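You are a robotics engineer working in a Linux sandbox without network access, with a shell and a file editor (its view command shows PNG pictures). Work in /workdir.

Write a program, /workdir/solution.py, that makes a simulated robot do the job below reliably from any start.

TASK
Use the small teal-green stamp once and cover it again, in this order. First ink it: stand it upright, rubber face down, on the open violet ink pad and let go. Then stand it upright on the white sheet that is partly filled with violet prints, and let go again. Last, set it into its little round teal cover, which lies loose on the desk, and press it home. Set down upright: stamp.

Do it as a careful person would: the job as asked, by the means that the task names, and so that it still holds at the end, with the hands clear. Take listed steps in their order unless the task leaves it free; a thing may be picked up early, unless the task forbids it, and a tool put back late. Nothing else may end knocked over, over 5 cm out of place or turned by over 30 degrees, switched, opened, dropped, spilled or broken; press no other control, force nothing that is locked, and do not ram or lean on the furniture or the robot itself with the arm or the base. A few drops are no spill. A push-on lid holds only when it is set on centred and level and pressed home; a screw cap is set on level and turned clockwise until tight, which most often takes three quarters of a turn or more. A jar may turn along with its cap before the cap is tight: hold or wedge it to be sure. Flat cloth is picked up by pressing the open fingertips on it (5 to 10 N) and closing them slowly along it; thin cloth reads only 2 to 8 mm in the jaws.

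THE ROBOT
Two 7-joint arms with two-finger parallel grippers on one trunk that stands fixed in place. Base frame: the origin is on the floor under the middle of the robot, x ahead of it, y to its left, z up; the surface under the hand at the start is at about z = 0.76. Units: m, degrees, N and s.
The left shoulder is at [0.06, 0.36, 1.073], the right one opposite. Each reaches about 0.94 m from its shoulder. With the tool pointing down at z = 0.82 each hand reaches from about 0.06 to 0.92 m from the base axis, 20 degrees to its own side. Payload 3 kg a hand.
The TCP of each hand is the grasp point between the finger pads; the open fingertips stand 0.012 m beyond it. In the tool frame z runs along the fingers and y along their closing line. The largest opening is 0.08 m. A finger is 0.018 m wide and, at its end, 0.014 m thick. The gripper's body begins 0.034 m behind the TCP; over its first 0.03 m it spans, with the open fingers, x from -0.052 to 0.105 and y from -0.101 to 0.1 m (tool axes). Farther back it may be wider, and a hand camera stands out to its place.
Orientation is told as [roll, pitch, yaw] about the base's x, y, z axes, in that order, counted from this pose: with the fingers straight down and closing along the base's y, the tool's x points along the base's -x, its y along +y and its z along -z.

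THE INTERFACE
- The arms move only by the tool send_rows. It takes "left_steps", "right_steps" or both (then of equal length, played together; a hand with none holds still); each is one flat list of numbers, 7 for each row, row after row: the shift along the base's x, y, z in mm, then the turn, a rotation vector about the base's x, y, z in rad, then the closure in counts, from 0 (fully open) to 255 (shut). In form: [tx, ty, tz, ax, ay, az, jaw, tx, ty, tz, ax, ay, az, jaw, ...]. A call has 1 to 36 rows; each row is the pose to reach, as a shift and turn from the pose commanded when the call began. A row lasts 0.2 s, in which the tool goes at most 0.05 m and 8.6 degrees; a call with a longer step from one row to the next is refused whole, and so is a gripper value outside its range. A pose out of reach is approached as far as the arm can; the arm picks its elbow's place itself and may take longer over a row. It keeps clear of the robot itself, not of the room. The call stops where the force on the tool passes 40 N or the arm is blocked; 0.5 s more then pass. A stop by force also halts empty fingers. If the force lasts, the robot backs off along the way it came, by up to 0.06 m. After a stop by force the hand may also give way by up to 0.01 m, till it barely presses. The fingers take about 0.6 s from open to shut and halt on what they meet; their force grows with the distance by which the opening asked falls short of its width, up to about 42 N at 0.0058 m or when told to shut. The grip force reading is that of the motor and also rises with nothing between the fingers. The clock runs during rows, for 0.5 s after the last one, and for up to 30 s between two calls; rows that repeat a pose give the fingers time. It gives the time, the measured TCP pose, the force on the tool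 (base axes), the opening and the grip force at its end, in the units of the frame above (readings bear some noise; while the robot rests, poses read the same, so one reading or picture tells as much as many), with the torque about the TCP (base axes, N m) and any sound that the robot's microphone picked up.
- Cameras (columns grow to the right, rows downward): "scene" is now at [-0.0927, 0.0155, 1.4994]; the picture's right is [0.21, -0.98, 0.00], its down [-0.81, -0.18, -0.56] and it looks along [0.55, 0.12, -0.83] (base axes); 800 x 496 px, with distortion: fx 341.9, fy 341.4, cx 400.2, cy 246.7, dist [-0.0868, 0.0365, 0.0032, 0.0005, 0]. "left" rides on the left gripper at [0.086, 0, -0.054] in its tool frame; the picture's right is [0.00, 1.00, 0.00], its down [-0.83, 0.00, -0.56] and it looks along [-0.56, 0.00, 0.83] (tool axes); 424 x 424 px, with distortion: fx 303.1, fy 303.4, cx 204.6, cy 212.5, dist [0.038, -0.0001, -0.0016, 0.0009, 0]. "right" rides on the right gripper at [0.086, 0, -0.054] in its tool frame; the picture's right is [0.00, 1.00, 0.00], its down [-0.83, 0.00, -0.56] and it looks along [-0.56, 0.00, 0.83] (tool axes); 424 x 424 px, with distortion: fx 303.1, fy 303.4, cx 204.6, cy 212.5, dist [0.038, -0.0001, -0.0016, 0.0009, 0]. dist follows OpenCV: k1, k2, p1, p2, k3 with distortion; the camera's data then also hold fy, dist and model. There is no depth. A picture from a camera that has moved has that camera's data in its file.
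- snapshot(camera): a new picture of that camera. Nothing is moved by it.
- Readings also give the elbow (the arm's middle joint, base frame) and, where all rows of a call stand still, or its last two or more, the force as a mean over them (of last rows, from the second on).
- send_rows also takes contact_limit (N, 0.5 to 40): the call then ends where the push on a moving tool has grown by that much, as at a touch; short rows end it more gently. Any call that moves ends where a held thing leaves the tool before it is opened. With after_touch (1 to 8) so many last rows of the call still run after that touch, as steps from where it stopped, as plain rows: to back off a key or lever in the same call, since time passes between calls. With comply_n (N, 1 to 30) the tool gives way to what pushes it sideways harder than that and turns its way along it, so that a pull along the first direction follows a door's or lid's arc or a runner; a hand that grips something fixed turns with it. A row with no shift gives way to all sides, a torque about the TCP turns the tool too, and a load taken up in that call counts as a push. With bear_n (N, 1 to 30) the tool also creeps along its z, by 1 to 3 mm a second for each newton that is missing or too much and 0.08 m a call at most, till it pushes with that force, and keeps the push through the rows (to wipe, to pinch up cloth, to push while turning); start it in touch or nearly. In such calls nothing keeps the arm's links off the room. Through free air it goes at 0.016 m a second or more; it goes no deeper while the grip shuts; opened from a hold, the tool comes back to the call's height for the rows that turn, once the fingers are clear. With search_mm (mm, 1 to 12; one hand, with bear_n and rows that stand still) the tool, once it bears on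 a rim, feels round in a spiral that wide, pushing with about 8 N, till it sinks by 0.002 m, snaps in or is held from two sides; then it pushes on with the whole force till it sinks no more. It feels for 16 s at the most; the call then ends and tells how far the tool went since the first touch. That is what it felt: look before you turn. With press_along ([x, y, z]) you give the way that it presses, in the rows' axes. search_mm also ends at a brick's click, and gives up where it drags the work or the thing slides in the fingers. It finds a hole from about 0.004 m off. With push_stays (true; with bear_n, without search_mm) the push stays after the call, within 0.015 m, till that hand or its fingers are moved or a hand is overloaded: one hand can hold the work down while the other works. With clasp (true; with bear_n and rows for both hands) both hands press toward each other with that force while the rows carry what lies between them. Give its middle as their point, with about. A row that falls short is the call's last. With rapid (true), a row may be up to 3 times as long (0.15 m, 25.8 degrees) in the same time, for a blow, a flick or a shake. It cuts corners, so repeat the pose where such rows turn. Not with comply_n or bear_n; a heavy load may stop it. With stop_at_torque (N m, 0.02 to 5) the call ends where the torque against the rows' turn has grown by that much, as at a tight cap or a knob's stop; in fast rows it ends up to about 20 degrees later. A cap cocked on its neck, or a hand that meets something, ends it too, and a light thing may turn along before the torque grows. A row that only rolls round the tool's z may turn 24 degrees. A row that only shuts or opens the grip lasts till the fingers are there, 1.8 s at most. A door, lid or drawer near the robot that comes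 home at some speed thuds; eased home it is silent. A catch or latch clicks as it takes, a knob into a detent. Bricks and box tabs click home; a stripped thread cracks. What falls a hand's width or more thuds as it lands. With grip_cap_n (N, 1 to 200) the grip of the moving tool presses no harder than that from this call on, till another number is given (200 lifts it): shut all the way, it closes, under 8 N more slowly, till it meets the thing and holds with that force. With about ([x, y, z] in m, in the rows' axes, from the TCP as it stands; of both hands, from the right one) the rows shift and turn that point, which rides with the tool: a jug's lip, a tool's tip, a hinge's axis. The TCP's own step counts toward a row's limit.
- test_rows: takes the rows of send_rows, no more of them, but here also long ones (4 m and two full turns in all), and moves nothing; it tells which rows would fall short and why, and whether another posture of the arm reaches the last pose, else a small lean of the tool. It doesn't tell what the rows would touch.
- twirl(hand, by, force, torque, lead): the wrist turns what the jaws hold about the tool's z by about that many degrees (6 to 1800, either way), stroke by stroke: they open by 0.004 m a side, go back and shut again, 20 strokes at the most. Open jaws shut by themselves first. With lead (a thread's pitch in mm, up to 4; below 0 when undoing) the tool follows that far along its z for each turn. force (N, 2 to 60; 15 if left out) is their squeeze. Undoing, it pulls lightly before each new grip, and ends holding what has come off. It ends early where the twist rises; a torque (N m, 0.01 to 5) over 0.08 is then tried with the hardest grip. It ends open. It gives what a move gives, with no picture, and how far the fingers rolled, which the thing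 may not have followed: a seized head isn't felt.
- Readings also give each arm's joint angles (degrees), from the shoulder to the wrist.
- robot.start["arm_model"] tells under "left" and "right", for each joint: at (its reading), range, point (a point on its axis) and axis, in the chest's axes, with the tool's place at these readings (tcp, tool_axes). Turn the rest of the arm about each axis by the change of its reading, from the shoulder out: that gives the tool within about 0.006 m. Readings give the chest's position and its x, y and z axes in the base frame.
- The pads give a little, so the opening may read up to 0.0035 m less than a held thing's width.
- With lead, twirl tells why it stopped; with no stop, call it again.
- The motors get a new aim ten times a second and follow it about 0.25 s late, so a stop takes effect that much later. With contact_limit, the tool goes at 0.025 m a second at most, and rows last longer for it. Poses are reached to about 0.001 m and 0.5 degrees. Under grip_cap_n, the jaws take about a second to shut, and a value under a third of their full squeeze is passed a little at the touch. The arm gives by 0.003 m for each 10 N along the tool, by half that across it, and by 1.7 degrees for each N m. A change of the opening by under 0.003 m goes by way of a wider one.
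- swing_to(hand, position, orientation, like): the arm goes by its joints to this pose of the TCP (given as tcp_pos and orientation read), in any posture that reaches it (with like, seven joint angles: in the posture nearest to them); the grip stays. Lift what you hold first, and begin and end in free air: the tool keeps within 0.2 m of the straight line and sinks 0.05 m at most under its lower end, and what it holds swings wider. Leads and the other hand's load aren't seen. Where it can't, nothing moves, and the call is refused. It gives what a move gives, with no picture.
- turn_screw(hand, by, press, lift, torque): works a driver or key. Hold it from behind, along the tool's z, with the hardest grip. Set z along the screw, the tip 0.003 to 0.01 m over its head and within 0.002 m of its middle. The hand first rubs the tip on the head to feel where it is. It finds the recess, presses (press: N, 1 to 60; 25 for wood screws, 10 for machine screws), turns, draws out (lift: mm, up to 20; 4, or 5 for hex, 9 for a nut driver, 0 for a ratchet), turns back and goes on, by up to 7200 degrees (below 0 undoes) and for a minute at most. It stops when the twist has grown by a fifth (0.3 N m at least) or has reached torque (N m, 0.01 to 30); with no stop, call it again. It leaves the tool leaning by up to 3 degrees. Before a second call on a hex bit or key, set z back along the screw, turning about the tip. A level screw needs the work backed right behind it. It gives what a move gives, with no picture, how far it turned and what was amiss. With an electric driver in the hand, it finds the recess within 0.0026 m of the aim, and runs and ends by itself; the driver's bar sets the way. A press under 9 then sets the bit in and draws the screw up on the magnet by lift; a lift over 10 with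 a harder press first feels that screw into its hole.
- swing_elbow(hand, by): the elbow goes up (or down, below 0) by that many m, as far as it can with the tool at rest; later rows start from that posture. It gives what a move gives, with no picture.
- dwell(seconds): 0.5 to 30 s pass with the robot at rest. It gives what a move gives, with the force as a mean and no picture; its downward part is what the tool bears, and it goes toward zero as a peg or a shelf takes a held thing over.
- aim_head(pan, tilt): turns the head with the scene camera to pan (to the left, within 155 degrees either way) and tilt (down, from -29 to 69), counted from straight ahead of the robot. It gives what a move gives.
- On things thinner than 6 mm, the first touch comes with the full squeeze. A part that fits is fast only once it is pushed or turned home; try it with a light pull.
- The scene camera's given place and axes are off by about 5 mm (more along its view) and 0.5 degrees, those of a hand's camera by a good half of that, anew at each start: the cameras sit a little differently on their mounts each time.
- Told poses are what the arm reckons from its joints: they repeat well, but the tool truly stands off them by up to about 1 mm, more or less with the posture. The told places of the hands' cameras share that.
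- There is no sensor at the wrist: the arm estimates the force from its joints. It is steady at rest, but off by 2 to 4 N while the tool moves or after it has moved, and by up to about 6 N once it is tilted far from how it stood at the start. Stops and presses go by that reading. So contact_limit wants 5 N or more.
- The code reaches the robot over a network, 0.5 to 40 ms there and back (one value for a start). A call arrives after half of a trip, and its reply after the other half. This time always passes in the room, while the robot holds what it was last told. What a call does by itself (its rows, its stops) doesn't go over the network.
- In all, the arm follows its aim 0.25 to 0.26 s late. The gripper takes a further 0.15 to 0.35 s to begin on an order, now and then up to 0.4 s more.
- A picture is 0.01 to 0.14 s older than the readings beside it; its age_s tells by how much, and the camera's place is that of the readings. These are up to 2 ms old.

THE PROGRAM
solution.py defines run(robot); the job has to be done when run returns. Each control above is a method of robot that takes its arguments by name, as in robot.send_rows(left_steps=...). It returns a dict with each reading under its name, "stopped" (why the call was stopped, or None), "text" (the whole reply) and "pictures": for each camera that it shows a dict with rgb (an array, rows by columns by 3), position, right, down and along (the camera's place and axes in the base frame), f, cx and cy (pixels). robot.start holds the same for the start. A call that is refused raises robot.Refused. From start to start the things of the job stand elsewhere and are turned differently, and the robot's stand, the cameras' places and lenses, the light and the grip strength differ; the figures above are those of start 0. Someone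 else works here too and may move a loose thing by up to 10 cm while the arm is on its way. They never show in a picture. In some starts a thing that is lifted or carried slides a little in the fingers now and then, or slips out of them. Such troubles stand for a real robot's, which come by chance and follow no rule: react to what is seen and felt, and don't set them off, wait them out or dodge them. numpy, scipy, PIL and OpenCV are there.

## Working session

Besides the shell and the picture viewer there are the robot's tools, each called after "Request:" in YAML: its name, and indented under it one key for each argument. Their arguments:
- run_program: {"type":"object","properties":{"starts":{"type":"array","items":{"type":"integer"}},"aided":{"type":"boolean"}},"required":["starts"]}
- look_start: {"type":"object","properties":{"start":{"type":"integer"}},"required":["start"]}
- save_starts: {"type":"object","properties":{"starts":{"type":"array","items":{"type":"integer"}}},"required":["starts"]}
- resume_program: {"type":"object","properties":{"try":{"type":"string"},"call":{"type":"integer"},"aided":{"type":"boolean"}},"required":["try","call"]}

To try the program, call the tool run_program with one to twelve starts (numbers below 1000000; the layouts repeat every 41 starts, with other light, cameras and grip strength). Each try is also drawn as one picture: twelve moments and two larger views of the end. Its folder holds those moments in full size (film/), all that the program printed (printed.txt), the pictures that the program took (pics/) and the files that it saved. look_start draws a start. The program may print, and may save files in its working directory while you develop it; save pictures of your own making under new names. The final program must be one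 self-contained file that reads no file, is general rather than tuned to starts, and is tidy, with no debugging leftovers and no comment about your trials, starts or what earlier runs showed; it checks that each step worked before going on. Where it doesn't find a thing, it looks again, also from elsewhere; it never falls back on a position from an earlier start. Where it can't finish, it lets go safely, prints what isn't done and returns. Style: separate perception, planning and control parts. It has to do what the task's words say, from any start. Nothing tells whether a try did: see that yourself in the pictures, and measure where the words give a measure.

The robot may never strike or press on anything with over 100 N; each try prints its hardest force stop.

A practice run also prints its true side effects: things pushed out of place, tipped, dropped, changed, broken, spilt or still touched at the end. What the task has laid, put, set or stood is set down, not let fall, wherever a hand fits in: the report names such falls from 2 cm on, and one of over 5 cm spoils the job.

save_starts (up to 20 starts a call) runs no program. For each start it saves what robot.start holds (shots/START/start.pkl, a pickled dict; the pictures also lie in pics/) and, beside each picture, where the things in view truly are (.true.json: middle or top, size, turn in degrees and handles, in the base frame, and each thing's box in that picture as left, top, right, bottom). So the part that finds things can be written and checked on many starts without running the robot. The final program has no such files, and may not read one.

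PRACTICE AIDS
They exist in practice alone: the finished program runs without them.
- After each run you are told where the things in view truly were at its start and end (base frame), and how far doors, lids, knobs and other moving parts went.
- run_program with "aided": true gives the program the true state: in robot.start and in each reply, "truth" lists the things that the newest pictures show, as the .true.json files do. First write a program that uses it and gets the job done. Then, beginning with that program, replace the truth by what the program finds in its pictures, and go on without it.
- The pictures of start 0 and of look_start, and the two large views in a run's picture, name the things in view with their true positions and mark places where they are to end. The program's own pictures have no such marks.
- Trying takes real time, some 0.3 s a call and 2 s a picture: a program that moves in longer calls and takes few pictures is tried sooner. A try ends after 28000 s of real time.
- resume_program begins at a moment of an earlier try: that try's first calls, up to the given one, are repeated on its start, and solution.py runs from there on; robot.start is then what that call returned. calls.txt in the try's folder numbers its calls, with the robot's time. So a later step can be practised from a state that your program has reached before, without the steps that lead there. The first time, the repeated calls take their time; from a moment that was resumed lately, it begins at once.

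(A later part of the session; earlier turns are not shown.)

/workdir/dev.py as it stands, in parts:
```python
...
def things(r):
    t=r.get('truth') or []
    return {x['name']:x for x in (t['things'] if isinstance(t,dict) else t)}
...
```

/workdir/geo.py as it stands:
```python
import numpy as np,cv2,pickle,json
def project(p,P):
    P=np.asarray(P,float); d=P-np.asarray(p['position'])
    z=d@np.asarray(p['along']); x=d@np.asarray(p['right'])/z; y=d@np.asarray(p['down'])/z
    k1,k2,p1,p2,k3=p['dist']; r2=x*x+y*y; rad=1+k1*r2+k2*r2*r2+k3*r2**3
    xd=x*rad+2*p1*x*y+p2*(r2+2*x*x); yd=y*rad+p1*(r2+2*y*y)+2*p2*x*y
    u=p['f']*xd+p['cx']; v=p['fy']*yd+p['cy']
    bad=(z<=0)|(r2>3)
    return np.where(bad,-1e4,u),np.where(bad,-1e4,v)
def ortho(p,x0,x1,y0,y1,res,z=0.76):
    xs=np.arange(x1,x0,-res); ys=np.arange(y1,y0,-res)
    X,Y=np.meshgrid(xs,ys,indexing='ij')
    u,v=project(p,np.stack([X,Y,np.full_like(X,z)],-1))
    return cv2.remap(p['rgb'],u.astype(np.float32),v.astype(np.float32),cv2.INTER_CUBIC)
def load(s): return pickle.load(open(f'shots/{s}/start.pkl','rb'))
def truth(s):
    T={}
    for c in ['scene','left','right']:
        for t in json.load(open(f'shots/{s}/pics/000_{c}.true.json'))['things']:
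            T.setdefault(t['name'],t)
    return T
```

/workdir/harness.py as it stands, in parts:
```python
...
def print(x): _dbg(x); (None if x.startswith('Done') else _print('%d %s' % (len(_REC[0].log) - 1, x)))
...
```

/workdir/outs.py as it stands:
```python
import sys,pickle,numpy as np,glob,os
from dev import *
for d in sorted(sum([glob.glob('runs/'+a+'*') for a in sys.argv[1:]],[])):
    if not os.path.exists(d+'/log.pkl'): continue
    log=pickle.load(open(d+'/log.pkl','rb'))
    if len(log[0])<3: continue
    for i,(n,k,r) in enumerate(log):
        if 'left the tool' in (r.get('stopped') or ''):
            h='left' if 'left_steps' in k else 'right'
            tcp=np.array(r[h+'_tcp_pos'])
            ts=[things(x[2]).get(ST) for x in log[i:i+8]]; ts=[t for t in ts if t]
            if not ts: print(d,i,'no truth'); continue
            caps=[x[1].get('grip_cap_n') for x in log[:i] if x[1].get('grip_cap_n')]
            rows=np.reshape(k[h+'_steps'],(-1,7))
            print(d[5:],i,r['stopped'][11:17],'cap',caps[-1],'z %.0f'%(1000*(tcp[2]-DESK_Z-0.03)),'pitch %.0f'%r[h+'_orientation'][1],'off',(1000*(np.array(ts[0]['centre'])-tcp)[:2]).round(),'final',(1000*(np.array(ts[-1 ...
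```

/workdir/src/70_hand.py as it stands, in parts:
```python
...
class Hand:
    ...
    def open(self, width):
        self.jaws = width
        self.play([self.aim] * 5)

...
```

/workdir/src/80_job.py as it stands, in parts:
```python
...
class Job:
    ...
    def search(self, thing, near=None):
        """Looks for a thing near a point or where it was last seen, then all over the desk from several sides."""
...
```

Request:
run_program:
  starts: [207,22,44,63,83,85,10,60]
  aided: true

```text
start 207: the program ran to its end; ended at 150 s after 79 calls; force stops 0; side effects: none; picture: runs/046_start207/film.png
truly, at the start (base frame, m): teal smile stamp middle [0.522, 0.295, 0.78], turned 97.0 degrees; violet ink pad middle [0.486, 0.119, 0.766], turned 89.0 degrees; half stamped sheet middle [0.623, -0.091, 0.76], its own corners [[0.463, -0.005, 0.76], [0.489, -0.214, 0.76], [0.784, -0.177, 0.76], [0.758, 0.031, 0.761]], 100% lying open; cover of the teal stamp middle [0.819, 0.358, 0.763], turned 111.0 degrees; pink wink stamp middle [0.638, 0.035, 0.782], turned -50.0 degrees; lid of the violet ink pad middle [0.7, 0.3, 0.766], turned -90.0 degrees; cover of the pink stamp middle [0.638, 0.035, 0.763], turned -50.0 degrees; cream heart stamp middle [0.671, 0.041, 0.782], turned -100.0 degrees; cover of the cream stamp middle [0.671, 0.041, 0.763], turned -100.0 degrees
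truly, at the end (base frame, m): teal smile stamp middle [0.819, 0.359, 0.782], turned -144.0 degrees; violet ink pad middle [0.486, 0.119, 0.766], turned 89.0 degrees; half stamped sheet middle [0.623, -0.091, 0.76], its own corners [[0.463, -0.005, 0.76], [0.489, -0.214, 0.76], [0.784, -0.177, 0.76], [0.758, 0.031, 0.761]], 100% lying open; cover of the teal stamp middle [0.819, 0.359, 0.763], turned 111.0 degrees; lid of the red ink pad middle [0.54, -0.63, 0.77], turned -86.0 degrees; red ink pad middle [0.54, -0.628, 0.766], turned -86.0 degrees; lid of the green ink pad middle [0.535, -0.75, 0.77], turned -93.0 degrees; pink wink stamp middle [0.638, 0.035, 0.782], turned -50.0 degrees; green ink pad middle [0.535, -0.748, 0.766], turned -93.0 degrees; lid of the violet ink pad middle [0.7, 0.3, 0.766], turned -90.0 degrees; cover of the pink stamp middle [0.638, 0.035, 0.763], turned -50.0 degrees; cream heart stamp middle [0.671, 0.041, 0.782], turned -100.0 degrees
79 calls, pictures 24, cpu 15

start 22: the program ran to its end; ended at 197 s after 105 calls; force stops 0; side effects: none; picture: runs/046_start22/film.png
truly, at the start (base frame, m): teal smile stamp middle [0.58, 0.115, 0.78], turned 78.0 degrees; violet ink pad middle [0.489, 0.245, 0.766], turned 47.0 degrees; half stamped sheet middle [0.623, -0.141, 0.76], its own corners [[0.463, -0.055, 0.76], [0.489, -0.264, 0.76], [0.784, -0.227, 0.76], [0.758, -0.019, 0.761]], 100% lying open; cover of the teal stamp middle [0.704, 0.045, 0.763], turned 150.0 degrees; lid of the violet ink pad middle [0.7, 0.25, 0.766], turned -90.0 degrees; pink wink stamp middle [0.638, -0.015, 0.782], turned -50.0 degrees; cream heart stamp middle [0.671, -0.009, 0.782], turned -100.0 degrees; cover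 of the pink stamp middle [0.638, -0.015, 0.763], turned -50.0 degrees; cover of the cream stamp middle [0.671, -0.009, 0.763], turned -100.0 degrees
truly, at the end (base frame, m): teal smile stamp middle [0.704, 0.045, 0.782], turned 72.0 degrees; violet ink pad middle [0.489, 0.245, 0.766], turned 47.0 degrees; half stamped sheet middle [0.621, -0.139, 0.76], its own corners [[0.462, -0.05, 0.76], [0.484, -0.259, 0.76], [0.78, -0.228, 0.76], [0.758, -0.019, 0.761]], 100% lying open; cover of the teal stamp middle [0.704, 0.045, 0.763], turned 150.0 degrees; lid of the red ink pad middle [0.54, -0.68, 0.77], turned -86.0 degrees; red ink pad middle [0.54, -0.678, 0.766], turned -86.0 degrees; lid of the violet ink pad middle [0.7, 0.25, 0.766], turned -90.0 degrees
48 Trying to stamp the sheet: the left arm was stopped in row 5 (left hand): the held thing left the tool; the commanded pose is now the measured one.
61 Trying to stamp the sheet: the stamp is not where it was.
105 calls, pictures 33, cpu 20

start 44: the program ran to its end; ended at 276 s after 135 calls; force stops 0; side effects: none; picture: runs/046_start44/film.png
truly, at the start (base frame, m): teal smile stamp middle [0.217, 0.698, 0.78], turned 28.0 degrees; violet ink pad middle [0.552, 0.643, 0.766], turned -59.0 degrees; half stamped sheet middle [0.576, 0.376, 0.76], its own corners [[0.402, 0.324, 0.76], [0.568, 0.195, 0.76], [0.75, 0.429, 0.76], [0.585, 0.558, 0.761]], 100% lying open; cover of the teal stamp middle [0.695, 0.637, 0.763], turned -75.0 degrees; lid of the violet ink pad middle [0.354, 0.707, 0.766], turned -45.0 degrees
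truly, at the end (base frame, m): teal smile stamp middle [0.695, 0.636, 0.782], turned 6.0 degrees; violet ink pad middle [0.541, 0.692, 0.766], turned -54.0 degrees; half stamped sheet middle [0.572, 0.378, 0.76], its own corners [[0.397, 0.33, 0.76], [0.559, 0.197, 0.76], [0.748, 0.426, 0.76], [0.586, 0.559, 0.761]], 100% lying open; cover of the teal stamp middle [0.695, 0.636, 0.763], turned -75.0 degrees; pink wink stamp middle [0.497, 0.476, 0.782], turned -5.0 degrees; cream heart stamp middle [0.516, 0.503, 0.782], turned -55.0 degrees
30 Trying to ink the stamp: the left arm was stopped in row 3 (left hand): the held thing left the tool; the commanded pose is now the measured one.
83 Trying to stamp the sheet: the left arm was stopped in row 12 (left hand): the held thing left the tool; the commanded pose is now the measured one.
135 calls, pictures 41, cpu 26

start 63: the program ran to its end; ended at 330 s after 162 calls; force stops 0; side effects: none; picture: runs/046_start63/film.png
truly, at the start (base frame, m): teal smile stamp middle [0.58, 0.115, 0.78], turned 78.0 degrees; violet ink pad middle [0.489, 0.245, 0.766], turned 47.0 degrees; half stamped sheet middle [0.623, -0.141, 0.76], its own corners [[0.463, -0.055, 0.76], [0.489, -0.264, 0.76], [0.784, -0.227, 0.76], [0.758, -0.019, 0.761]], 100% lying open; cover of the teal stamp middle [0.704, 0.045, 0.763], turned 150.0 degrees; pink wink stamp middle [0.638, -0.015, 0.782], turned -50.0 degrees; lid of the violet ink pad middle [0.7, 0.25, 0.766], turned -90.0 degrees; cream heart stamp middle [0.671, -0.009, 0.782], turned -100.0 degrees; cover of the pink stamp middle [0.638, -0.015, 0.763], turned -50.0 degrees; cover of the cream stamp middle [0.671, -0.009, 0.763], turned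 -100.0 degrees
truly, at the end (base frame, m): teal smile stamp middle [0.704, 0.045, 0.782], turned -163.0 degrees; violet ink pad middle [0.49, 0.245, 0.766], turned 47.0 degrees; half stamped sheet middle [0.623, -0.14, 0.76], its own corners [[0.464, -0.052, 0.76], [0.487, -0.261, 0.76], [0.782, -0.227, 0.76], [0.759, -0.019, 0.761]], 100% lying open; cover of the teal stamp middle [0.704, 0.045, 0.763], turned 150.0 degrees; lid of the red ink pad middle [0.54, -0.68, 0.77], turned -86.0 degrees; red ink pad middle [0.54, -0.678, 0.766], turned -86.0 degrees; lid of the violet ink pad middle [0.7, 0.25, 0.766], turned -90.0 degrees
64 Trying to cover the stamp: the left arm was stopped in row 20 (left hand): the held thing left the tool; the commanded pose is now the measured one.
83 Trying to cover the stamp: the left arm was stopped in row 13 (left hand): the held thing left the tool; the commanded pose is now the measured one.
106 Trying to cover the stamp: the left arm fell short.
131 Trying to cover the stamp: the left arm was stopped in row 15 (left hand): the held thing left the tool; the commanded pose is now the measured one.
162 calls, pictures 49, cpu 25

start 83: the program ran to its end; ended at 144 s after 77 calls; force stops 0; side effects: none; picture: runs/046_start83/film.png
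truly, at the start (base frame, m): teal smile stamp middle [0.63, 0.169, 0.78], turned 133.0 degrees; violet ink pad middle [0.599, 0.003, 0.766], turned -92.0 degrees; half stamped sheet middle [0.673, -0.191, 0.76], its own corners [[0.513, -0.105, 0.76], [0.539, -0.314, 0.76], [0.834, -0.277, 0.76], [0.808, -0.069, 0.761]], 100% lying open; cover of the teal stamp middle [0.685, 0.094, 0.763], turned 5.0 degrees; pink wink stamp middle [0.688, -0.065, 0.782], turned -50.0 degrees; cover of the pink stamp middle [0.688, -0.065, 0.763], turned -50.0 degrees; cream heart stamp middle [0.721, -0.059, 0.782], turned -100.0 degrees; lid of the violet ink pad middle [0.75, 0.2, 0.766], turned -90.0 degrees; cover of the cream stamp middle [0.721, -0.059, 0.763], turned -100.0 degrees
truly, at the end (base frame, m): teal smile stamp middle [0.685, 0.094, 0.782], turned 100.0 degrees; violet ink pad middle [0.599, 0.003, 0.766], turned -92.0 degrees; half stamped sheet middle [0.673, -0.191, 0.76], its own corners [[0.513, -0.105, 0.76], [0.539, -0.314, 0.76], [0.833, -0.277, 0.76], [0.807, -0.069, 0.761]], 100% lying open; cover of the teal stamp middle [0.685, 0.094, 0.763], turned 5.0 degrees; lid of the red ink pad middle [0.59, -0.73, 0.77], turned -86.0 degrees; red ink pad middle [0.59, -0.728, 0.766], turned -86.0 degrees
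77 calls, pictures 24, cpu 15

start 85: the program ran to its end; ended at 164 s after 84 calls; force stops 0; side effects: none; picture: runs/046_start85/film.png
truly, at the start (base frame, m): teal smile stamp middle [0.217, 0.698, 0.78], turned 28.0 degrees; violet ink pad middle [0.552, 0.643, 0.766], turned -59.0 degrees; half stamped sheet middle [0.576, 0.376, 0.76], its own corners [[0.402, 0.324, 0.76], [0.568, 0.195, 0.76], [0.75, 0.429, 0.76], [0.585, 0.558, 0.761]], 100% lying open; cover of the teal stamp middle [0.695, 0.637, 0.763], turned -75.0 degrees; lid of the violet ink pad middle [0.354, 0.707, 0.766], turned -45.0 degrees
truly, at the end (base frame, m): teal smile stamp middle [0.695, 0.637, 0.782], turned -47.0 degrees; violet ink pad middle [0.552, 0.643, 0.766], turned -59.0 degrees; half stamped sheet middle [0.573, 0.374, 0.76], its own corners [[0.397, 0.328, 0.76], [0.558, 0.192, 0.76], [0.749, 0.419, 0.76], [0.589, 0.555, 0.761]], 100% lying open; cover of the teal stamp middle [0.695, 0.637, 0.763], turned -75.0 degrees; pink wink stamp middle [0.497, 0.476, 0.782], turned -5.0 degrees; cream heart stamp middle [0.516, 0.503, 0.782], turned -55.0 degrees
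84 calls, pictures 26, cpu 18

start 10: the program ran to its end; ended at 166 s after 91 calls; force stops 0; side effects: none; picture: runs/046_start10/film.png
truly, at the start (base frame, m): teal smile stamp middle [0.788, 0.086, 0.78], turned 163.0 degrees; violet ink pad middle [0.694, 0.049, 0.766], turned 99.0 degrees; half stamped sheet middle [0.623, -0.191, 0.76], its own corners [[0.463, -0.105, 0.76], [0.489, -0.314, 0.76], [0.784, -0.277, 0.76], [0.758, -0.069, 0.761]], 100% lying open; cover of the teal stamp middle [0.862, 0.072, 0.763], turned 97.0 degrees; pink wink stamp middle [0.638, -0.065, 0.782], turned -50.0 degrees; lid of the violet ink pad middle [0.7, 0.2, 0.766], turned -90.0 degrees; cover of the pink stamp middle [0.638, -0.065, 0.763], turned -50.0 degrees; cream heart stamp middle [0.671, -0.059, 0.782], turned -100.0 degrees; cover of the cream stamp middle [0.671, -0.059, 0.763], turned -100.0 degrees
truly, at the end (base frame, m): teal smile stamp middle [0.863, 0.072, 0.782], turned 121.0 degrees; violet ink pad middle [0.695, 0.049, 0.766], turned 99.0 degrees; half stamped sheet middle [0.623, -0.191, 0.76], its own corners [[0.463, -0.105, 0.76], [0.488, -0.313, 0.76], [0.783, -0.277, 0.76], [0.758, -0.069, 0.761]], 100% lying open; cover of the teal stamp middle [0.863, 0.072, 0.763], turned 97.0 degrees; lid of the red ink pad middle [0.54, -0.73, 0.77], turned -86.0 degrees; red ink pad middle [0.54, -0.728, 0.766], turned -86.0 degrees; lid of the violet ink pad middle [0.7, 0.2, 0.766], turned -90.0 degrees
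23 Trying to ink the stamp: the stamp is not where it was.
91 calls, pictures 30, cpu 22

start 60: the program ran to its end; ended at 359 s after 224 calls; force stops 0; side effects: teal stamp tipped; teal stamp on the floor; picture: runs/046_start60/film.png
truly, at the start (base frame, m): teal smile stamp middle [0.729, 0.234, 0.78], turned 178.0 degrees; violet ink pad middle [0.604, 0.3, 0.766], turned -24.0 degrees; half stamped sheet middle [0.673, -0.091, 0.76], its own corners [[0.513, -0.005, 0.76], [0.539, -0.214, 0.76], [0.834, -0.177, 0.76], [0.808, 0.031, 0.761]], 100% lying open; cover of the teal stamp middle [0.887, 0.224, 0.763], turned 39.0 degrees; lid of the violet ink pad middle [0.75, 0.3, 0.766], turned -90.0 degrees; pink wink stamp middle [0.688, 0.035, 0.782], turned -50.0 degrees; cream heart stamp middle [0.721, 0.041, 0.782], turned -100.0 degrees; cover of the pink stamp middle [0.688, 0.035, 0.763], turned -50.0 degrees; cover of the cream stamp middle [0.721, 0.041, 0.763], turned -100.0 degrees
truly, at the end (base frame, m): teal smile stamp middle [0.461, 0.118, 0.011], turned 106.0 degrees; violet ink pad middle [0.604, 0.3, 0.766], turned -24.0 degrees; half stamped sheet middle [0.631, -0.104, 0.76], its own corners [[0.465, -0.029, 0.76], [0.506, -0.235, 0.76], [0.797, -0.178, 0.76], [0.757, 0.028, 0.761]], 100% lying open; cover of the teal stamp middle [0.887, 0.224, 0.763], turned 39.0 degrees; lid of the red ink pad middle [0.59, -0.63, 0.77], turned -86.0 degrees; red ink pad middle [0.59, -0.628, 0.766], turned -86.0 degrees; lid of the green ink pad middle [0.585, -0.75, 0.77], turned -93.0 degrees; green ink pad middle [0.585, -0.748, 0.766], turned -93.0 degrees
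56 Trying to stamp the sheet: the stamp is not seen standing on the printed sheet.
87 Trying to cover the stamp: the left arm was stopped in row 3 (left hand): the held thing left the tool; the commanded pose is now the measured one.
109 Trying to cover the stamp: the left arm was stopped in row 8 (left hand): the held thing left the tool; the commanded pose is now the measured one.
148 Trying to cover the stamp: the teal stamp is nowhere to be seen.
185 Trying to cover the stamp: the teal stamp is nowhere to be seen.
222 Trying to cover the stamp: the teal stamp is nowhere to be seen.
222 Gave up: too many attempts failed. Not done: cover the stamp.
224 calls, pictures 88, cpu 29
```

```bash
cd /workdir && python3 outs.py 046; sed -n 17,75p runs/046_start60/debug.txt | cut -c1-170
```

```text
046_start22 48 row 5  cap 10.0 z 32 pitch 0 off [ 1. 44.] final [ 1. 44.] z 20 tilt 0
046_start44 30 row 3  cap 10.0 z 30 pitch -0 off [-68. -13.] final [-68. -13.] z 11 tilt 101
046_start44 83 row 12 cap 10.0 z 31 pitch -0 off [46. 49.] final [46. 49.] z 20 tilt 0
046_start60 87 row 3  cap 10.0 z 31 pitch -18 off [  3. -72.] final [  3. -72.] z 11 tilt 101
046_start60 109 row 8  cap 10.0 z 36 pitch 41 off [-187.  -48.] final [-114.  -51.] z -749 tilt 101
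046_start63 64 row 20 cap 10.0 z 30 pitch 0 off [-84. -24.] final [-84. -24.] z 11 tilt 101
046_start63 83 row 13 cap 10.0 z 12 pitch 0 off [-15. -80.] final [-18. -82.] z 11 tilt 101
046_start63 131 row 15 cap 10.0 z 31 pitch 0 off [-52. -42.] final [-52. -42.] z 20 tilt 0
   40 find stamp True [605.4 301.4 772. ] tilt 0 sup 1.00 err [ 0.4  0.4 -0.4] true tilt 0
   43 find stamp True [604.9 301.3 772. ] tilt 0 sup 0.80 err [-0.1  0.3 -0.4] true tilt 0
   48 look_holding foot [ 0.4  0.4 29.8] axis [-0.6 -0.8] sup 0.94 open 19.2 z 31.0 tilt 0.7 err [ 0.8  1.3 -0.3] true tilt 0
   48 find sheet True [596.4 -90.4 760. ]
   51 look_holding foot [ 0.5  0.5 29.7] axis [-0.7 -1. ] sup 0.96 open 18.7 z 5.4 tilt 1.0 err [0.3 0.8 0. ] true tilt 0
   53 dab True z 30.5 F [-1.0, 0.4, 9.4]
   56 find stamp True [ 585.2 -101.4  760. ] tilt 0 sup 0.93 err [ 0.2  0.6 -0.4] true tilt 1
Trying to stamp the sheet: the stamp is not seen standing on the printed sheet.
   59 find lost False
   61 find lost True [ 585.5 -102.   760. ] tilt 0 level 0 err [ 0.5  0.  -0.4] true tilt 1
   61 plan_carry left pitch 0>0 yaw 15>15 z 0.821 cost 4
   63 find stamp True [ 585.2 -101.6  760. ] tilt 0 sup 0.89 err [ 0.2  0.4 -0.4] true tilt 1
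   66 find stamp True [ 584.7 -101.5  760. ] tilt 0 sup 0.94 err [-0.3  0.5 -0.4] true tilt 1
   70 look_holding foot [-1.1  0.5 30.4] axis [ 0.6 -1.1] sup 0.93 open 19.0 z 30.1 tilt 1.4 err [ 0.7  0.3 -0.3] true tilt 1
   70 find sheet True [596.4 -90.4 760. ]
   73 look_holding foot [-1.1  0.4 30.4] axis [ 0.6 -1.2] sup 0.88 open 18.5 z 5.6 tilt 1.4 err [ 0.6  1.  -0.7] true tilt 1
   75 dab True z 30.3 F [-1.4, -0.5, 10.9]
   78 find stamp True [596.1 -91.5 760. ] tilt 0 sup 0.98 err [ 1.1  0.5 -0.4] true tilt 0
Done: stamp the sheet.
   78 plan_carry left pitch -18>-18 yaw 15>15 z 0.821 cost 34
   80 find stamp True [595.9 -91.6 760. ] tilt 0 sup 0.93 err [ 0.9  0.4 -0.4] true tilt 0
   83 find stamp True [596.2 -91.5 760. ] tilt 0 sup 0.79 err [ 1.2  0.5 -0.4] true tilt 0
   [87 send_rows] stopped in row 3 (left hand): the held thing left the tool; the commanded pose is now the 
Trying to cover the stamp: the left arm was stopped in row 3 (left hand): the held thing left the tool; the commanded pose is now the measured one.
   92 find lost False
   94 find lost True [794.5 -26.8 774.2] tilt 101 level 0 err [-1.2  1.7 -0.5] true tilt 101
   96 find lost False
   98 find lost True [794.9 -27.1 774.2] tilt 101 level 0 err [-0.7  1.4 -0.5] true tilt 101
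   98 plan_carry left pitch 41>41 yaw 106>-20 z 0.823 cost 249
  101 find stamp True [794.9 -27.1 774.2] tilt 101 sup 0.00 err [-0.7  1.4 -0.5] true tilt 101
  104 find stamp True [794.9 -27.1 774.2] tilt 101 sup 0.00 err [-0.7  1.4 -0.5] true tilt 101
   [109 send_rows] heard: thud | stopped in row 8 (left hand): the held thing left the tool; the commanded pose is now the 
Trying to cover the stamp: the left arm was stopped in row 8 (left hand): the held thing left the tool; the commanded pose is now the measured one.
  114 find lost False
  116 find lost False
  118 find lost False
  120 find lost False
  122 find lost False
  124 find lost False
  126 find lost False
  128 find lost False
  130 find lost False
  132 find lost False
  134 find lost False
  136 find lost False
  138 find lost False
  140 find lost False
  142 find lost False
  144 find lost False
  146 find lost False
  148 find lost False
Trying to cover the stamp: the teal stamp is nowhere to be seen.
  151 find lost False
  153 find lost False
  155 find lost False
  157 find lost False
  159 find lost False
  161 find lost False
  163 find lost False
```

```bash
cd /workdir && cat > t69.py <<'E'
import pickle,sys,numpy as np
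from dev import things
log=pickle.load(open('runs/'+sys.argv[1]+'/log.pkl','rb')); last=None
for i,(n,k,r) in enumerate(log):
    t=things(r).get(sys.argv[2])
    if t and (last is None or np.linalg.norm(np.array(t['centre'])-last)>0.002): print(i,n,t['centre'],t.get('tilt')); last=np.array(t['centre'])
E
python3 t69.py 046_start44 'violet ink pad'; grep -v "find stamp True" runs/046_start44/debug.txt | cut -c1-150 | sed -n 6,50p; echo; grep -B6 -A6 "fell short" runs/046_start63/debug.txt | cut -c1-200
```

```text
0 start [0.552, 0.643, 0.766] 0
35 snapshot [0.54, 0.692, 0.766] 0
   21 plan_carry left pitch 0>0 yaw 120>120 z 0.821 cost 22
   [30 send_rows] stopped in row 3 (left hand): the held thing left the tool; the commanded pose is now the 
Trying to ink the stamp: the left arm was stopped in row 3 (left hand): the held thing left the tool; the commanded pose is now the measured one.
   35 find lost False
   37 find lost True [428.2 649.9 774.2] tilt 101 level 0 err [-0.5 -0.9 -0.5] true tilt 101
   39 find lost False
   41 find lost True [428.3 650.  774.2] tilt 101 level 0 err [-0.3 -0.9 -0.5] true tilt 101
   41 plan_carry left pitch -22>58 yaw 24>24 z 0.796 cost 147
   54 plan_carry left pitch 0>0 yaw 30>30 z 0.821 cost 12
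   63 look_holding foot [ 0.1 -0.1 29.8] axis [ 0.1 -0.1] sup 0.87 open 19.0 z 31.3 tilt 0.2 err [-0.9 -0.6 -0. ] true tilt 0
   63 find pad True [542.  686.9 772. ]
   66 look_holding foot [ 0.1 -0.3 29.9] axis [0.1 0.5] sup 0.73 open 19.0 z 31.4 tilt 0.5 err [-0.2 -1.2 -0.9] true tilt 0
   66 find pad True [540.  690.9 772. ]
   69 look_holding foot [-0.1 -0.2 29.9] axis [0.3 0.4] sup 0.84 open 18.4 z 16.5 tilt 0.4 err [-0.5 -0.3 -0.9] true tilt 0
   71 dab True z 42.7 F [-0.9, -2.5, 11.5]
Done: ink the stamp.
   74 plan_carry left pitch 0>0 yaw 30>30 z 0.821 cost 12
   [83 send_rows] stopped in row 12 (left hand): the held thing left the tool; the commanded pose is now the
Trying to stamp the sheet: the left arm was stopped in row 12 (left hand): the held thing left the tool; the commanded pose is now the measured one.
   88 find lost False
   90 find lost True [595.7 377.4 760. ] tilt 0 level 0 err [-0.3  0.4 -0.4] true tilt 0
   92 find lost False
   94 find lost True [595.2 376.6 760. ] tilt 0 level 0 err [-0.8 -0.4 -0.4] true tilt 0
   94 plan_carry left pitch 0>0 yaw 75>75 z 0.821 cost 6
  103 look_holding foot [-0.   0.  29.6] axis [-0.2 -0.1] sup 0.73 open 19.0 z 31.6 tilt 0.2 err [-1.1  0.1 -0.7] true tilt 0
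  103 find sheet True [532.  308.9 760. ]
  106 look_holding foot [-0.1  0.  29.7] axis [-0.2 -0.1] sup 0.88 open 18.6 z 5.6 tilt 0.2 err [-1.2 -0.7 -0.7] true tilt 0
  108 dab True z 29.3 F [-3.5, -0.6, 13.1]
Done: stamp the sheet.
  111 plan_carry left pitch 0>0 yaw 75>60 z 0.821 cost 11
  121 look_holding foot [-0.1  0.1 30.1] axis [ 0.2 -0.4] sup 0.77 open 19.0 z 31.4 tilt 0.2 err [ 0.3 -0.6 -0.9] true tilt 0
  121 find cover True [694.7 636.2 762. ] sup 1.00 err [-0.3 -0.8 -0.1] true tilt 0
  124 look_holding foot [-0.1  0.2 30. ] axis [ 0.2 -0.9] sup 0.75 open 18.4 z 10.7 tilt 0.6 err [-0.3 -1.  -0.7] true tilt 0
  124 find cover True [694.1 636.2 762. ] sup 1.00 err [-0.9 -0.8 -0.1] true tilt 0
  127 look_holding foot [-0.1  0.3 30.2] axis [ 0.3 -1.3] sup 0.78 open 18.4 z 10.6 tilt 1.0 err [-0.6 -0.4 -0.7] true tilt 0
  127 find cover True [694.4 636.3 762. ] sup 1.00 err [-0.6 -0.7 -0.1] true tilt 0
   [128 send_rows] heard: snap | stopped in row 13 (left hand): the force on the tool changed by as much as was asked; the 
  128 touch_down True z 31.3 F [1.3, -0.3, 1.5]
  130 dab True z 31.3 F [-0.7, -2.1, 11.5]
Done: cover the stamp.
calls, pictures 41, cpu 26

   90 find lost True [524.5 -73.8 774.2] tilt 101 level 0 err [ 0.3  0.1 -0.5] true tilt 101
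   92 find lost False
   94 find lost True [524.2 -73.8 774.2] tilt 101 level 0 err [ 0.   0.2 -0.5] true tilt 101
   94 plan_carry left pitch -22>58 yaw -51>-81 z 0.796 cost 145
   96 find stamp True [524.2 -73.8 774.2] tilt 101 sup 0.00 err [ 0.   0.2 -0.5] true tilt 101
   99 find stamp True [524.2 -73.8 774.2] tilt 101 sup 0.00 err [ 0.   0.2 -0.5] true tilt 101
Trying to cover the stamp: the left arm fell short.
  109 find lost False
  111 find lost True [510.5 -60.7 762.7] tilt 18 level 0 err [-1.2 -0.4 -0.6] true tilt 18
  111 plan_carry left pitch 41>22 yaw 87>87 z 0.814 cost 90
  113 find stamp True [510.5 -60.7 762.7] tilt 18 sup 0.00 err [-1.2 -0.4 -0.6] true tilt 18
  116 find stamp True [510.5 -60.7 762.7] tilt 18 sup 0.00 err [-1.2 -0.4 -0.6] true tilt 18
  123 find stamp True [514.4 -14.3 760. ] tilt 0 sup 0.96 err [-0.6  0.7 -0.4] true tilt 0
```

```bash
cd /workdir && cat outs.py; cat > t70.py <<'E'
import pickle,glob,re,numpy as np,os
from dev import things,heading,bearing
np.set_printoptions(precision=0,suppress=True,linewidth=200)
nres=0
for f in sorted(glob.glob('runs/*/debug.txt')):
    d=os.path.dirname(f); L=open(f).read().splitlines()
    try: log=pickle.load(open(d+'/log.pkl','rb'))
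    except Exception: continue
    state=None; tilt=0
    for x in L:
        m=re.search(r'find (lost|stamp) True .* tilt (\d+) (level|sup)',x)
        if m: tilt=int(m[2])
        m=re.match(r'\s*(\d+) plan_carry (\w+) pitch (-?\d+)>(-?\d+) yaw (-?\d+)>(-?\d+) z ([\d.]+)',x)
        if m: state=(m,tilt); nres+=tilt>8
        s=re.match(r'\s*\[(\d+) send_rows\].*held thing left',x)
        if s and state and state[1]>8:
            i=int(s[1]); r=log[i][2]; h=state[0][2]; p=np.array(r[h+'_tcp_pos'])
            nxt=[things(y[2]).get('teal smile stamp') for y in log[i+1:]]; nxt=[t for t in nxt if t]
            prv=[things(y[2]).get('teal smile stamp') for y in log[:i]]; prv=[t for t in prv if t]
            caps=[y[1]['grip_cap_n'] for y in log[:i+1] if 'grip_cap_n' in y[1]]
            print(d[5:],i,'plan',state[0].groups()[2:],'cap',caps[-1:], 'at',1000*(p-[0,0,.76]),np.array(r[h+'_orientation']),'from',1000*np.array(prv[-1]['centre'][:2]),'off',1000*(np.array(nxt[0]['centre'])-p) if nxt else None,nxt and nxt[0].get('tilt'))
print(nres,'carries of a fallen stamp')
E
python3 t70.py
```

```text
import sys,pickle,numpy as np,glob,os
from dev import *
for d in sorted(sum([glob.glob('runs/'+a+'*') for a in sys.argv[1:]],[])):
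    if not os.path.exists(d+'/log.pkl'): continue
    log=pickle.load(open(d+'/log.pkl','rb'))
    if len(log[0])<3: continue
    for i,(n,k,r) in enumerate(log):
        if 'left the tool' in (r.get('stopped') or ''):
            h='left' if 'left_steps' in k else 'right'
            tcp=np.array(r[h+'_tcp_pos'])
            ts=[things(x[2]).get(ST) for x in log[i:i+8]]; ts=[t for t in ts if t]
            if not ts: print(d,i,'no truth'); continue
            caps=[x[1].get('grip_cap_n') for x in log[:i] if x[1].get('grip_cap_n')]
            rows=np.reshape(k[h+'_steps'],(-1,7))
            print(d[5:],i,r['stopped'][11:17],'cap',caps[-1],'z %.0f'%(1000*(tcp[2]-DESK_Z-0.03)),'pitch %.0f'%r[h+'_orientation'][1],'off',(1000*(np.array(ts[0]['centre'])-tcp)[:2]).round(),'final',(1000*(np.array(ts[-1]['centre'])-tcp)[:2]).round(),'z %.0f'%(1000*(ts[-1]['centre'][2]-DESK_Z)),'tilt',ts[-1].get('tilt'))
030_start41 49 plan ('0', '0', '89', '-83', '0.796') cap [5.0] at [748.  68.  39.] [  0.   0. -46.] from [748.  66.] off [ -5.   0. -29.] 101
030_start45 113 plan ('-22', '58', '-6', '-51', '0.796') cap [5.0] at [ 664. -300.   50.] [ -0.  25. -33.] from [ 668. -301.] off [-26.  13. -39.] 101
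031_start24 62 plan ('-22', '57', '59', '29', '0.801') cap [5.0] at [641.  50.  57.] [ 0. 56. 30.] from [628.  31.] off [-27. -24. -46.] 101
033_start60 144 plan ('-18', '-18', '45', '41', '0.796') cap [5.0] at [652. 165.  38.] [  0. -18.  42.] from [653. 212.] off [ -6.   1. -28.] 101
033_start60 171 plan ('-22', '57', '-12', '-72', '0.796') cap [5.0] at [637. 169.  42.] [  0.  -8. -23.] from [646. 166.] off [ -0.  -2. -31.] 101
039_start107 37 plan ('0', '0', '15', '-151', '0.796') cap [10.0] at [592.  39.  37.] [  0.   0. -27.] from [591.  38.] off [-10. -19. -27.] 101
039_start107 59 plan ('0', '0', '26', '-153', '0.796') cap [10.0] at [581.  20.  38.] [   0.    0. -114.] from [581.  20.] off [-13. -10. -28.] 101
046_start60 109 plan ('41', '41', '106', '-20', '0.823') cap [10.0] at [575. 169.  66.] [ -0.  41. -21.] from [602. 145.] off [-114.  -51. -815.] 101
046_start63 83 plan ('-22', '58', '32', '2', '0.796') cap [10.0] at [530.  23.  42.] [ 0.  0. 24.] from [539.  27.] off [-18. -82. -31.] 101
76 carries of a fallen stamp
```

```bash
cd /workdir && grep -n "_GRIP =" src_bak*/70_hand.py; for d in 027 028 029 030 031 032 033 034 035 036 037; do f=$(ls runs/${d}_*/solution.py | head -1); echo $d $(grep "^LIGHT_GRIP" $f); done; cat > t71.py <<'E'
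import pickle,glob,re,numpy as np,os
from dev import things
for f in sorted(glob.glob('runs/0[2-9]*/debug.txt')):
    d=os.path.dirname(f); L=open(f).read().splitlines()
    try: log=pickle.load(open(d+'/log.pkl','rb'))
    except Exception: continue
    tilt=0
    for n,x in enumerate(L):
        m=re.search(r'find (lost|stamp) True .* tilt (\d+) (level|sup)',x)
        if m: tilt=int(m[2])
        m=re.match(r'\s*(\d+) plan_carry (\w+) pitch (-?\d+)>(-?\d+) yaw (-?\d+)>(-?\d+) z ([\d.]+)',x)
        if m and tilt>8 and int(d[5:8])>=29:
            nx=[y for y in L[n+1:] if 'Trying' in y or 'plan_carry' in y]
            caps=[y[1]['grip_cap_n'] for y in log[int(m[1]):int(m[1])+10] if 'grip_cap_n' in y[1]]
            print(d[5:],m[1],tilt,m.groups()[2:],caps[:1],(nx[0].split(':')[1][:60] if nx and 'Trying' in nx[0] else 'OK'))
E
python3 t71.py
```

```text
src_bak4/70_hand.py:6:LIGHT_GRIP = 5.0            # for carrying: squeezed hard, a tapered thing that slips shoots off like a pip
src_bak4/70_hand.py:7:FIRM_GRIP = 25.0            # for pressing
src_bak5/70_hand.py:6:LIGHT_GRIP = 10.0           # for carrying: squeezed hard, a tapered thing that slips shoots off like a pip
src_bak5/70_hand.py:7:FIRM_GRIP = 25.0            # for pressing
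src_bak6/70_hand.py:6:LIGHT_GRIP = 10.0           # for carrying: squeezed hard, a tapered thing that slips shoots off like a pip
src_bak6/70_hand.py:7:FIRM_GRIP = 25.0            # for pressing
027
028
029 LIGHT_GRIP = 5.0 # for carrying: squeezed hard, a tapered thing that slips shoots off like a pip
030 LIGHT_GRIP = 5.0 # for carrying: squeezed hard, a tapered thing that slips shoots off like a pip
031 LIGHT_GRIP = 5.0 # for carrying: squeezed hard, a tapered thing that slips shoots off like a pip
032 LIGHT_GRIP = 5.0 # for carrying: squeezed hard, a tapered thing that slips shoots off like a pip
033 LIGHT_GRIP = 5.0 # for carrying: squeezed hard, a tapered thing that slips shoots off like a pip
034 LIGHT_GRIP = 10.0 # for carrying: squeezed hard, a tapered thing that slips shoots off like a pip
035 LIGHT_GRIP = 10.0 # for carrying: squeezed hard, a tapered thing that slips shoots off like a pip
036 LIGHT_GRIP = 10.0 # for carrying: squeezed hard, a tapered thing that slips shoots off like a pip
037 LIGHT_GRIP = 10.0 # for carrying: squeezed hard, a tapered thing that slips shoots off like a pip
029_start38 87 101 ('-22', '58', '-74', '-104', '0.796') [5.0] OK
030_start41 39 101 ('0', '0', '89', '-83', '0.796') [5.0] OK
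030_start41 57 101 ('-22', '58', '21', '-143', '0.796') [5.0] OK
030_start45 86 116 ('18', '25', '206', '65', '0.800') [5.0] OK
030_start45 105 101 ('-22', '58', '-6', '-51', '0.796') [5.0] OK
030_start45 120 101 ('-22', '58', '-29', '-74', '0.796') [5.0] OK
030_start47 39 101 ('41', '-36', '37', '37', '0.796') [5.0] OK
030_start47 102 95 ('-22', '58', '-141', '-141', '0.798') [5.0] OK
031_start22 43 101 ('-22', '58', '-86', '-86', '0.796') [5.0] OK
031_start22 72 101 ('-22', '58', '-134', '-134', '0.796') [5.0] OK
031_start24 53 88 ('-22', '57', '59', '29', '0.801') [5.0] OK
031_start24 69 90 ('-22', '58', '36', '-98', '0.801') [5.0] OK
031_start38 79 93 ('-22', '58', '-177', '-162', '0.799') [5.0] OK
031_start38 94 101 ('-22', '58', '-121', '-106', '0.796') [5.0] OK
031_start41 43 101 ('-22', '58', '-53', '-98', '0.796') [] OK
031_start41 50 101 ('-22', '58', '-52', '-97', '0.796') [] OK
031_start41 57 101 ('-22', '58', '-52', '-97', '0.796') [] OK
031_start41 64 101 ('41', '-36', '127', '67', '0.796') [5.0] OK
031_start41 81 101 ('41', '-36', '128', '68', '0.796') [] OK
031_start41 92 101 ('41', '-36', '127', '67', '0.796') [] OK
031_start41 102 101 ('41', '-36', '128', '68', '0.796') [] OK
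031_start41 110 101 ('41', '-36', '127', '67', '0.796') [] OK
031_start41 118 101 ('41', '-36', '127', '67', '0.796') [] OK
032_start10 72 34 ('-22', '12', '-39', '-39', '0.814') [5.0]  the stamp does not stand yet.
032_start10 89 101 ('18', '18', '-2', '-194', '0.796') [5.0]  the stamp does not stand yet.
032_start10 109 101 ('-22', '58', '-24', '-99', '0.796') [5.0] OK
032_start34 73 101 ('32', '32', '-179', '-23', '0.796') [5.0]  the stamp does not stand yet.
032_start34 92 101 ('-22', '58', '-29', '-29', '0.796') [5.0] OK
033_start60 70 101 ('18', '18', '98', '-21', '0.796') [5.0]  the stamp does not stand yet.
033_start60 88 101 ('0', '0', '72', '68', '0.796') [5.0]  the stamp does not stand yet.
033_start60 104 101 ('0', '0', '66', '71', '0.796') [5.0]  the stamp does not stand yet.
033_start60 120 101 ('-18', '-18', '41', '46', '0.796') [5.0]  the stamp does not stand yet.
033_start60 136 101 ('-18', '-18', '45', '41', '0.796') [5.0]  the left arm was stopped in row 11 (left hand)
033_start60 163 101 ('-22', '57', '-12', '-72', '0.796') [5.0]  the right arm was stopped in row 10 (right hand)
033_start60 180 101 ('-22', '58', '-13', '-58', '0.796') [5.0] OK
034_start38 76 101 ('-22', '58', '-16', '-106', '0.796') [10.0] OK
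036_start88 47 101 ('0', '0', '-89', '89', '0.796') [10.0]  the stamp does not stand yet.
036_start88 67 101 ('-22', '58', '-29', '30', '0.796') [10.0] OK
039_start107 29 101 ('0', '0', '15', '-151', '0.796') [10.0]  the left arm was stopped in row 18 (left hand)
039_start107 49 101 ('0', '0', '26', '-153', '0.796') [10.0]  the left arm was stopped in row 11 (left hand)
039_start107 67 90 ('41', '-36', '-129', '-39', '0.800') [10.0] OK
041_start125 99 101 ('18', '18', '-61', '12', '0.796') [10.0]  the stamp does not stand yet.
041_start125 116 101 ('-22', '57', '2', '-27', '0.796') [10.0] OK
042_start131 103 101 ('41', '-36', '58', '43', '0.796') [10.0] OK
043_start140 60 84 ('41', '-36', '-128', '-203', '0.803') [10.0] OK
046_start44 41 101 ('-22', '58', '24', '24', '0.796') [10.0] OK
046_start60 98 101 ('41', '41', '106', '-20', '0.823') [10.0]  the left arm was stopped in row 8 (left hand)
046_start63 75 101 ('-22', '58', '32', '2', '0.796') [10.0]  the left arm was stopped in row 13 (left hand)
046_start63 94 101 ('-22', '58', '-51', '-81', '0.796') [10.0]  the left arm fell short.
046_start63 111 18 ('41', '22', '87', '87', '0.814') [10.0] OK
```

```bash
cd /workdir && python3 outs.py 02 03 04 > o1.txt; python3 - <<'E'
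import re,glob,collections,numpy as np
R=collections.defaultdict(list)
for l in open('/workdir/o1.txt'):
    m=re.search(r'cap (\S+) z (-?\d+) pitch (-?\d+) off \[\s*(\S+)\s+(\S+?)\s*\] .* z (-?\d+) tilt (\S+)',l)
    if m and int(m[2])>20: R[m[1]].append((np.hypot(float(m[4]),float(m[5])),int(m[7]) if m[7]!='None' else 0,int(m[3])))
for k,v in R.items():
    v=np.array(v); print('cap',k,'slips',len(v),'fell',(v[:,1]>8).sum(),'level hand: fell',((v[:,1]>8)&(abs(v[:,2])<3)).sum(),'of',(abs(v[:,2])<3).sum(),'off',np.percentile(v[:,0],[50,90,100]).round())
for rs in (('029','030','031','032','033'),('034','035','036','037','040','041','043','046')):
    c=s=0; sl=[]
    for r in rs:
        for f in glob.glob('/workdir/runs/%s_*/debug.txt'%r):
            t=open(f).read(); c+=t.count('plan_carry'); s+=len(re.findall(r'send_rows\].*held thing left',t))
            sl+=[float(x) for x in re.findall(r'look_holding foot \[.*?(\S+?)\s*\] axis',t)]
    sl=np.array(sl); print(rs,c,s,'slides>4',(sl>34).mean().round(3),'>8',(sl>38).mean().round(3))
E
cat slides2.py | head -30
```

```text
cap 25.0 slips 29 fell 8 level hand: fell 8 of 28 off [ 66. 109. 403.]
cap 5.0 slips 39 fell 13 level hand: fell 10 of 26 off [ 47.  72. 135.]
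('029', '030', '031', '032', '033') 243 46 slides>4 0.013 >8 0.006
('034', '035', '036', '037', '040', '041', '043', '046') 298 33 slides>4 0.035 >8 0.018
import sys,pickle,numpy as np,os
from dev import *
for a in sys.argv[1:]:
    d,calls=a.split(':'); log=pickle.load(open('runs/'+d+'/log.pkl','rb'))
    for i in map(int,calls.split(',')):
        n,k,r=log[i]; h='left' if 'left_steps' in k else 'right'; t=things(r).get(ST)
        o=r[h+'_orientation']; pose=np.array([*r[h+'_tcp_pos'],o[2],o[1],o[0]])
        print(d,i,(1000*(np.array(t['centre'])-pose[:3])@tool_axes(pose)).round(1),r[h+'_opening'],o,{x:y for x,y in t.items() if x not in('name','centre','box','size')})Traceback (most recent call last):
  File "/workdir/outs.py", line 15, in <module>
    print(d[5:],i,r['stopped'][11:17],'cap',caps[-1],'z %.0f'%(1000*(tcp[2]-DESK_Z-0.03)),'pitch %.0f'%r[h+'_orientation'][1],'off',(1000*(np.array(ts[0]['centre'])-tcp)[:2]).round(),'final',(1000*(np.array(ts[-1]['centre'])-tcp)[:2]).round(),'z %.0f'%(1000*(ts[-1]['centre'][2]-DESK_Z)),'tilt',ts[-1].get('tilt'))
                                            ~~~~^^^^
IndexError: list index out of range
```

```bash
cd /workdir && sed -i 's/if x\[1\].get(.grip_cap_n.)\]$/if x[1].get("grip_cap_n")] or [0]/' outs.py && python3 outs.py 02 03 04 > o1.txt; python3 - <<'E'
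import re,glob,collections,numpy as np
R=collections.defaultdict(list)
for l in open('/workdir/o1.txt'):
    m=re.search(r'cap (\S+) z (-?\d+) pitch (-?\d+) off \[\s*(\S+)\s+(\S+?)\s*\] .* z (-?\d+) tilt (\S+)',l)
    if m and int(m[2])>20: R[m[1]].append((np.hypot(float(m[4]),float(m[5])),int(m[7]) if m[7]!='None' else 0,int(m[3])))
for k,v in R.items():
    v=np.array(v); print('cap',k,'slips',len(v),'fell',(v[:,1]>8).sum(),'level hand: fell',((v[:,1]>8)&(abs(v[:,2])<3)).sum(),'of',(abs(v[:,2])<3).sum(),'off',np.percentile(v[:,0],[50,90,100]).round())
E
grep "cap 10" o1.txt | cut -c1-120
```

```text
cap 25.0 slips 29 fell 8 level hand: fell 8 of 28 off [ 66. 109. 403.]
cap 5.0 slips 40 fell 13 level hand: fell 10 of 27 off [ 45.  71. 135.]
cap 10.0 slips 32 fell 8 level hand: fell 5 of 22 off [ 53.  77. 193.]
034_start22 54 row 11 cap 10.0 z 27 pitch 0 off [11. 77.] final [11. 77.] z 20 tilt 1
034_start38 46 row 7  cap 10.0 z 28 pitch -0 off [-27.  31.] final [-27.  31.] z 32 tilt 0
034_start38 65 row 9  cap 10.0 z 28 pitch 0 off [ 36. -23.] final [ 35. -49.] z 11 tilt 101
034_start41 65 row 11 cap 10.0 z 29 pitch -0 off [ -2. -47.] final [ -2. -47.] z 20 tilt 0
034_start47 46 row 11 cap 10.0 z 28 pitch -0 off [-16.  47.] final [-16.  47.] z 20 tilt 0
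034_start47 82 row 12 cap 10.0 z 28 pitch -0 off [ -6. -71.] final [ -6. -71.] z 20 tilt 0
034_start52 29 row 20 cap 10.0 z 28 pitch -25 off [ 5. 34.] final [ 5. 34.] z 20 tilt 0
034_start52 48 row 7  cap 10.0 z 29 pitch 0 off [18. 34.] final [18. 34.] z 20 tilt 0
034_start52 67 row 8  cap 10.0 z 28 pitch 0 off [25. 47.] final [25. 47.] z 20 tilt 0
035_start74 64 row 8  cap 10.0 z 28 pitch -18 off [-50.  -3.] final [-50.  -3.] z 20 tilt 0
035_start75 47 row 13 cap 10.0 z 27 pitch -18 off [-2. 70.] final [-2. 70.] z 20 tilt 0
035_start78 73 row 15 cap 10.0 z 29 pitch 0 off [ -1. -57.] final [ -1. -57.] z 20 tilt 0
035_start80 57 row 20 cap 10.0 z 27 pitch -0 off [-36.  40.] final [-36.  40.] z 20 tilt 0
036_start88 36 row 13 cap 10.0 z 27 pitch 0 off [ 79. -14.] final [ 79. -14.] z 11 tilt 101
036_start88 123 row 16 cap 10.0 z 28 pitch -0 off [ -5. -53.] final [ -5. -53.] z 20 tilt 0
036_start93 29 row 13 cap 10.0 z 28 pitch -25 off [-8. 70.] final [-8. 70.] z 20 tilt 0
039_start107 37 row 18 cap 10.0 z 7 pitch 0 off [-11. -19.] final [-10. -19.] z 10 tilt 101
039_start107 59 row 11 cap 10.0 z 8 pitch 0 off [-13. -11.] final [-13. -10.] z 10 tilt 101
040_start112 48 row 15 cap 10.0 z 28 pitch 0 off [ 1. 16.] final [ 1. 16.] z 20 tilt 0
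040_start116 71 row 20 cap 10.0 z 27 pitch 44 off [ -0. -37.] final [ -0. -37.] z 20 tilt 0
040_start123 29 row 9  cap 10.0 z 28 pitch 0 off [ 68. -14.] final [ 68. -14.] z 20 tilt 0
041_start125 72 row 20 cap 10.0 z 29 pitch -18 off [-18. -48.] final [-18. -48.] z 20 tilt 0
041_start125 92 row 3  cap 10.0 z 27 pitch -18 off [ 1. 30.] final [ 1. 30.] z 11 tilt 101
041_start134 30 row 5  cap 10.0 z 27 pitch -25 off [23. 38.] final [23. 38.] z 20 tilt 0
043_start139 47 row 8  cap 10.0 z 31 pitch -0 off [10. 32.] final [10. 32.] z 32 tilt 0
043_start140 49 row 7  cap 10.0 z 31 pitch 0 off [ 3. 32.] final [ 3. 32.] z 11 tilt 101
043_start144 58 row 18 cap 10.0 z 31 pitch 0 off [ 3. 57.] final [ 3. 57.] z 20 tilt 0
046_start22 48 row 5  cap 10.0 z 32 pitch 0 off [ 1. 44.] final [ 1. 44.] z 20 tilt 0
046_start44 30 row 3  cap 10.0 z 30 pitch -0 off [-68. -13.] final [-68. -13.] z 11 tilt 101
046_start44 83 row 12 cap 10.0 z 31 pitch -0 off [46. 49.] final [46. 49.] z 20 tilt 0
046_start60 87 row 3  cap 10.0 z 31 pitch -18 off [  3. -72.] final [  3. -72.] z 11 tilt 101
046_start60 109 row 8  cap 10.0 z 36 pitch 41 off [-187.  -48.] final [-114.  -51.] z -749 tilt 101
046_start63 64 row 20 cap 10.0 z 30 pitch 0 off [-84. -24.] final [-84. -24.] z 11 tilt 101
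046_start63 83 row 13 cap 10.0 z 12 pitch 0 off [-15. -80.] final [-18. -82.] z 11 tilt 101
046_start63 131 row 15 cap 10.0 z 31 pitch 0 off [-52. -42.] final [-52. -42.] z 20 tilt 0
```

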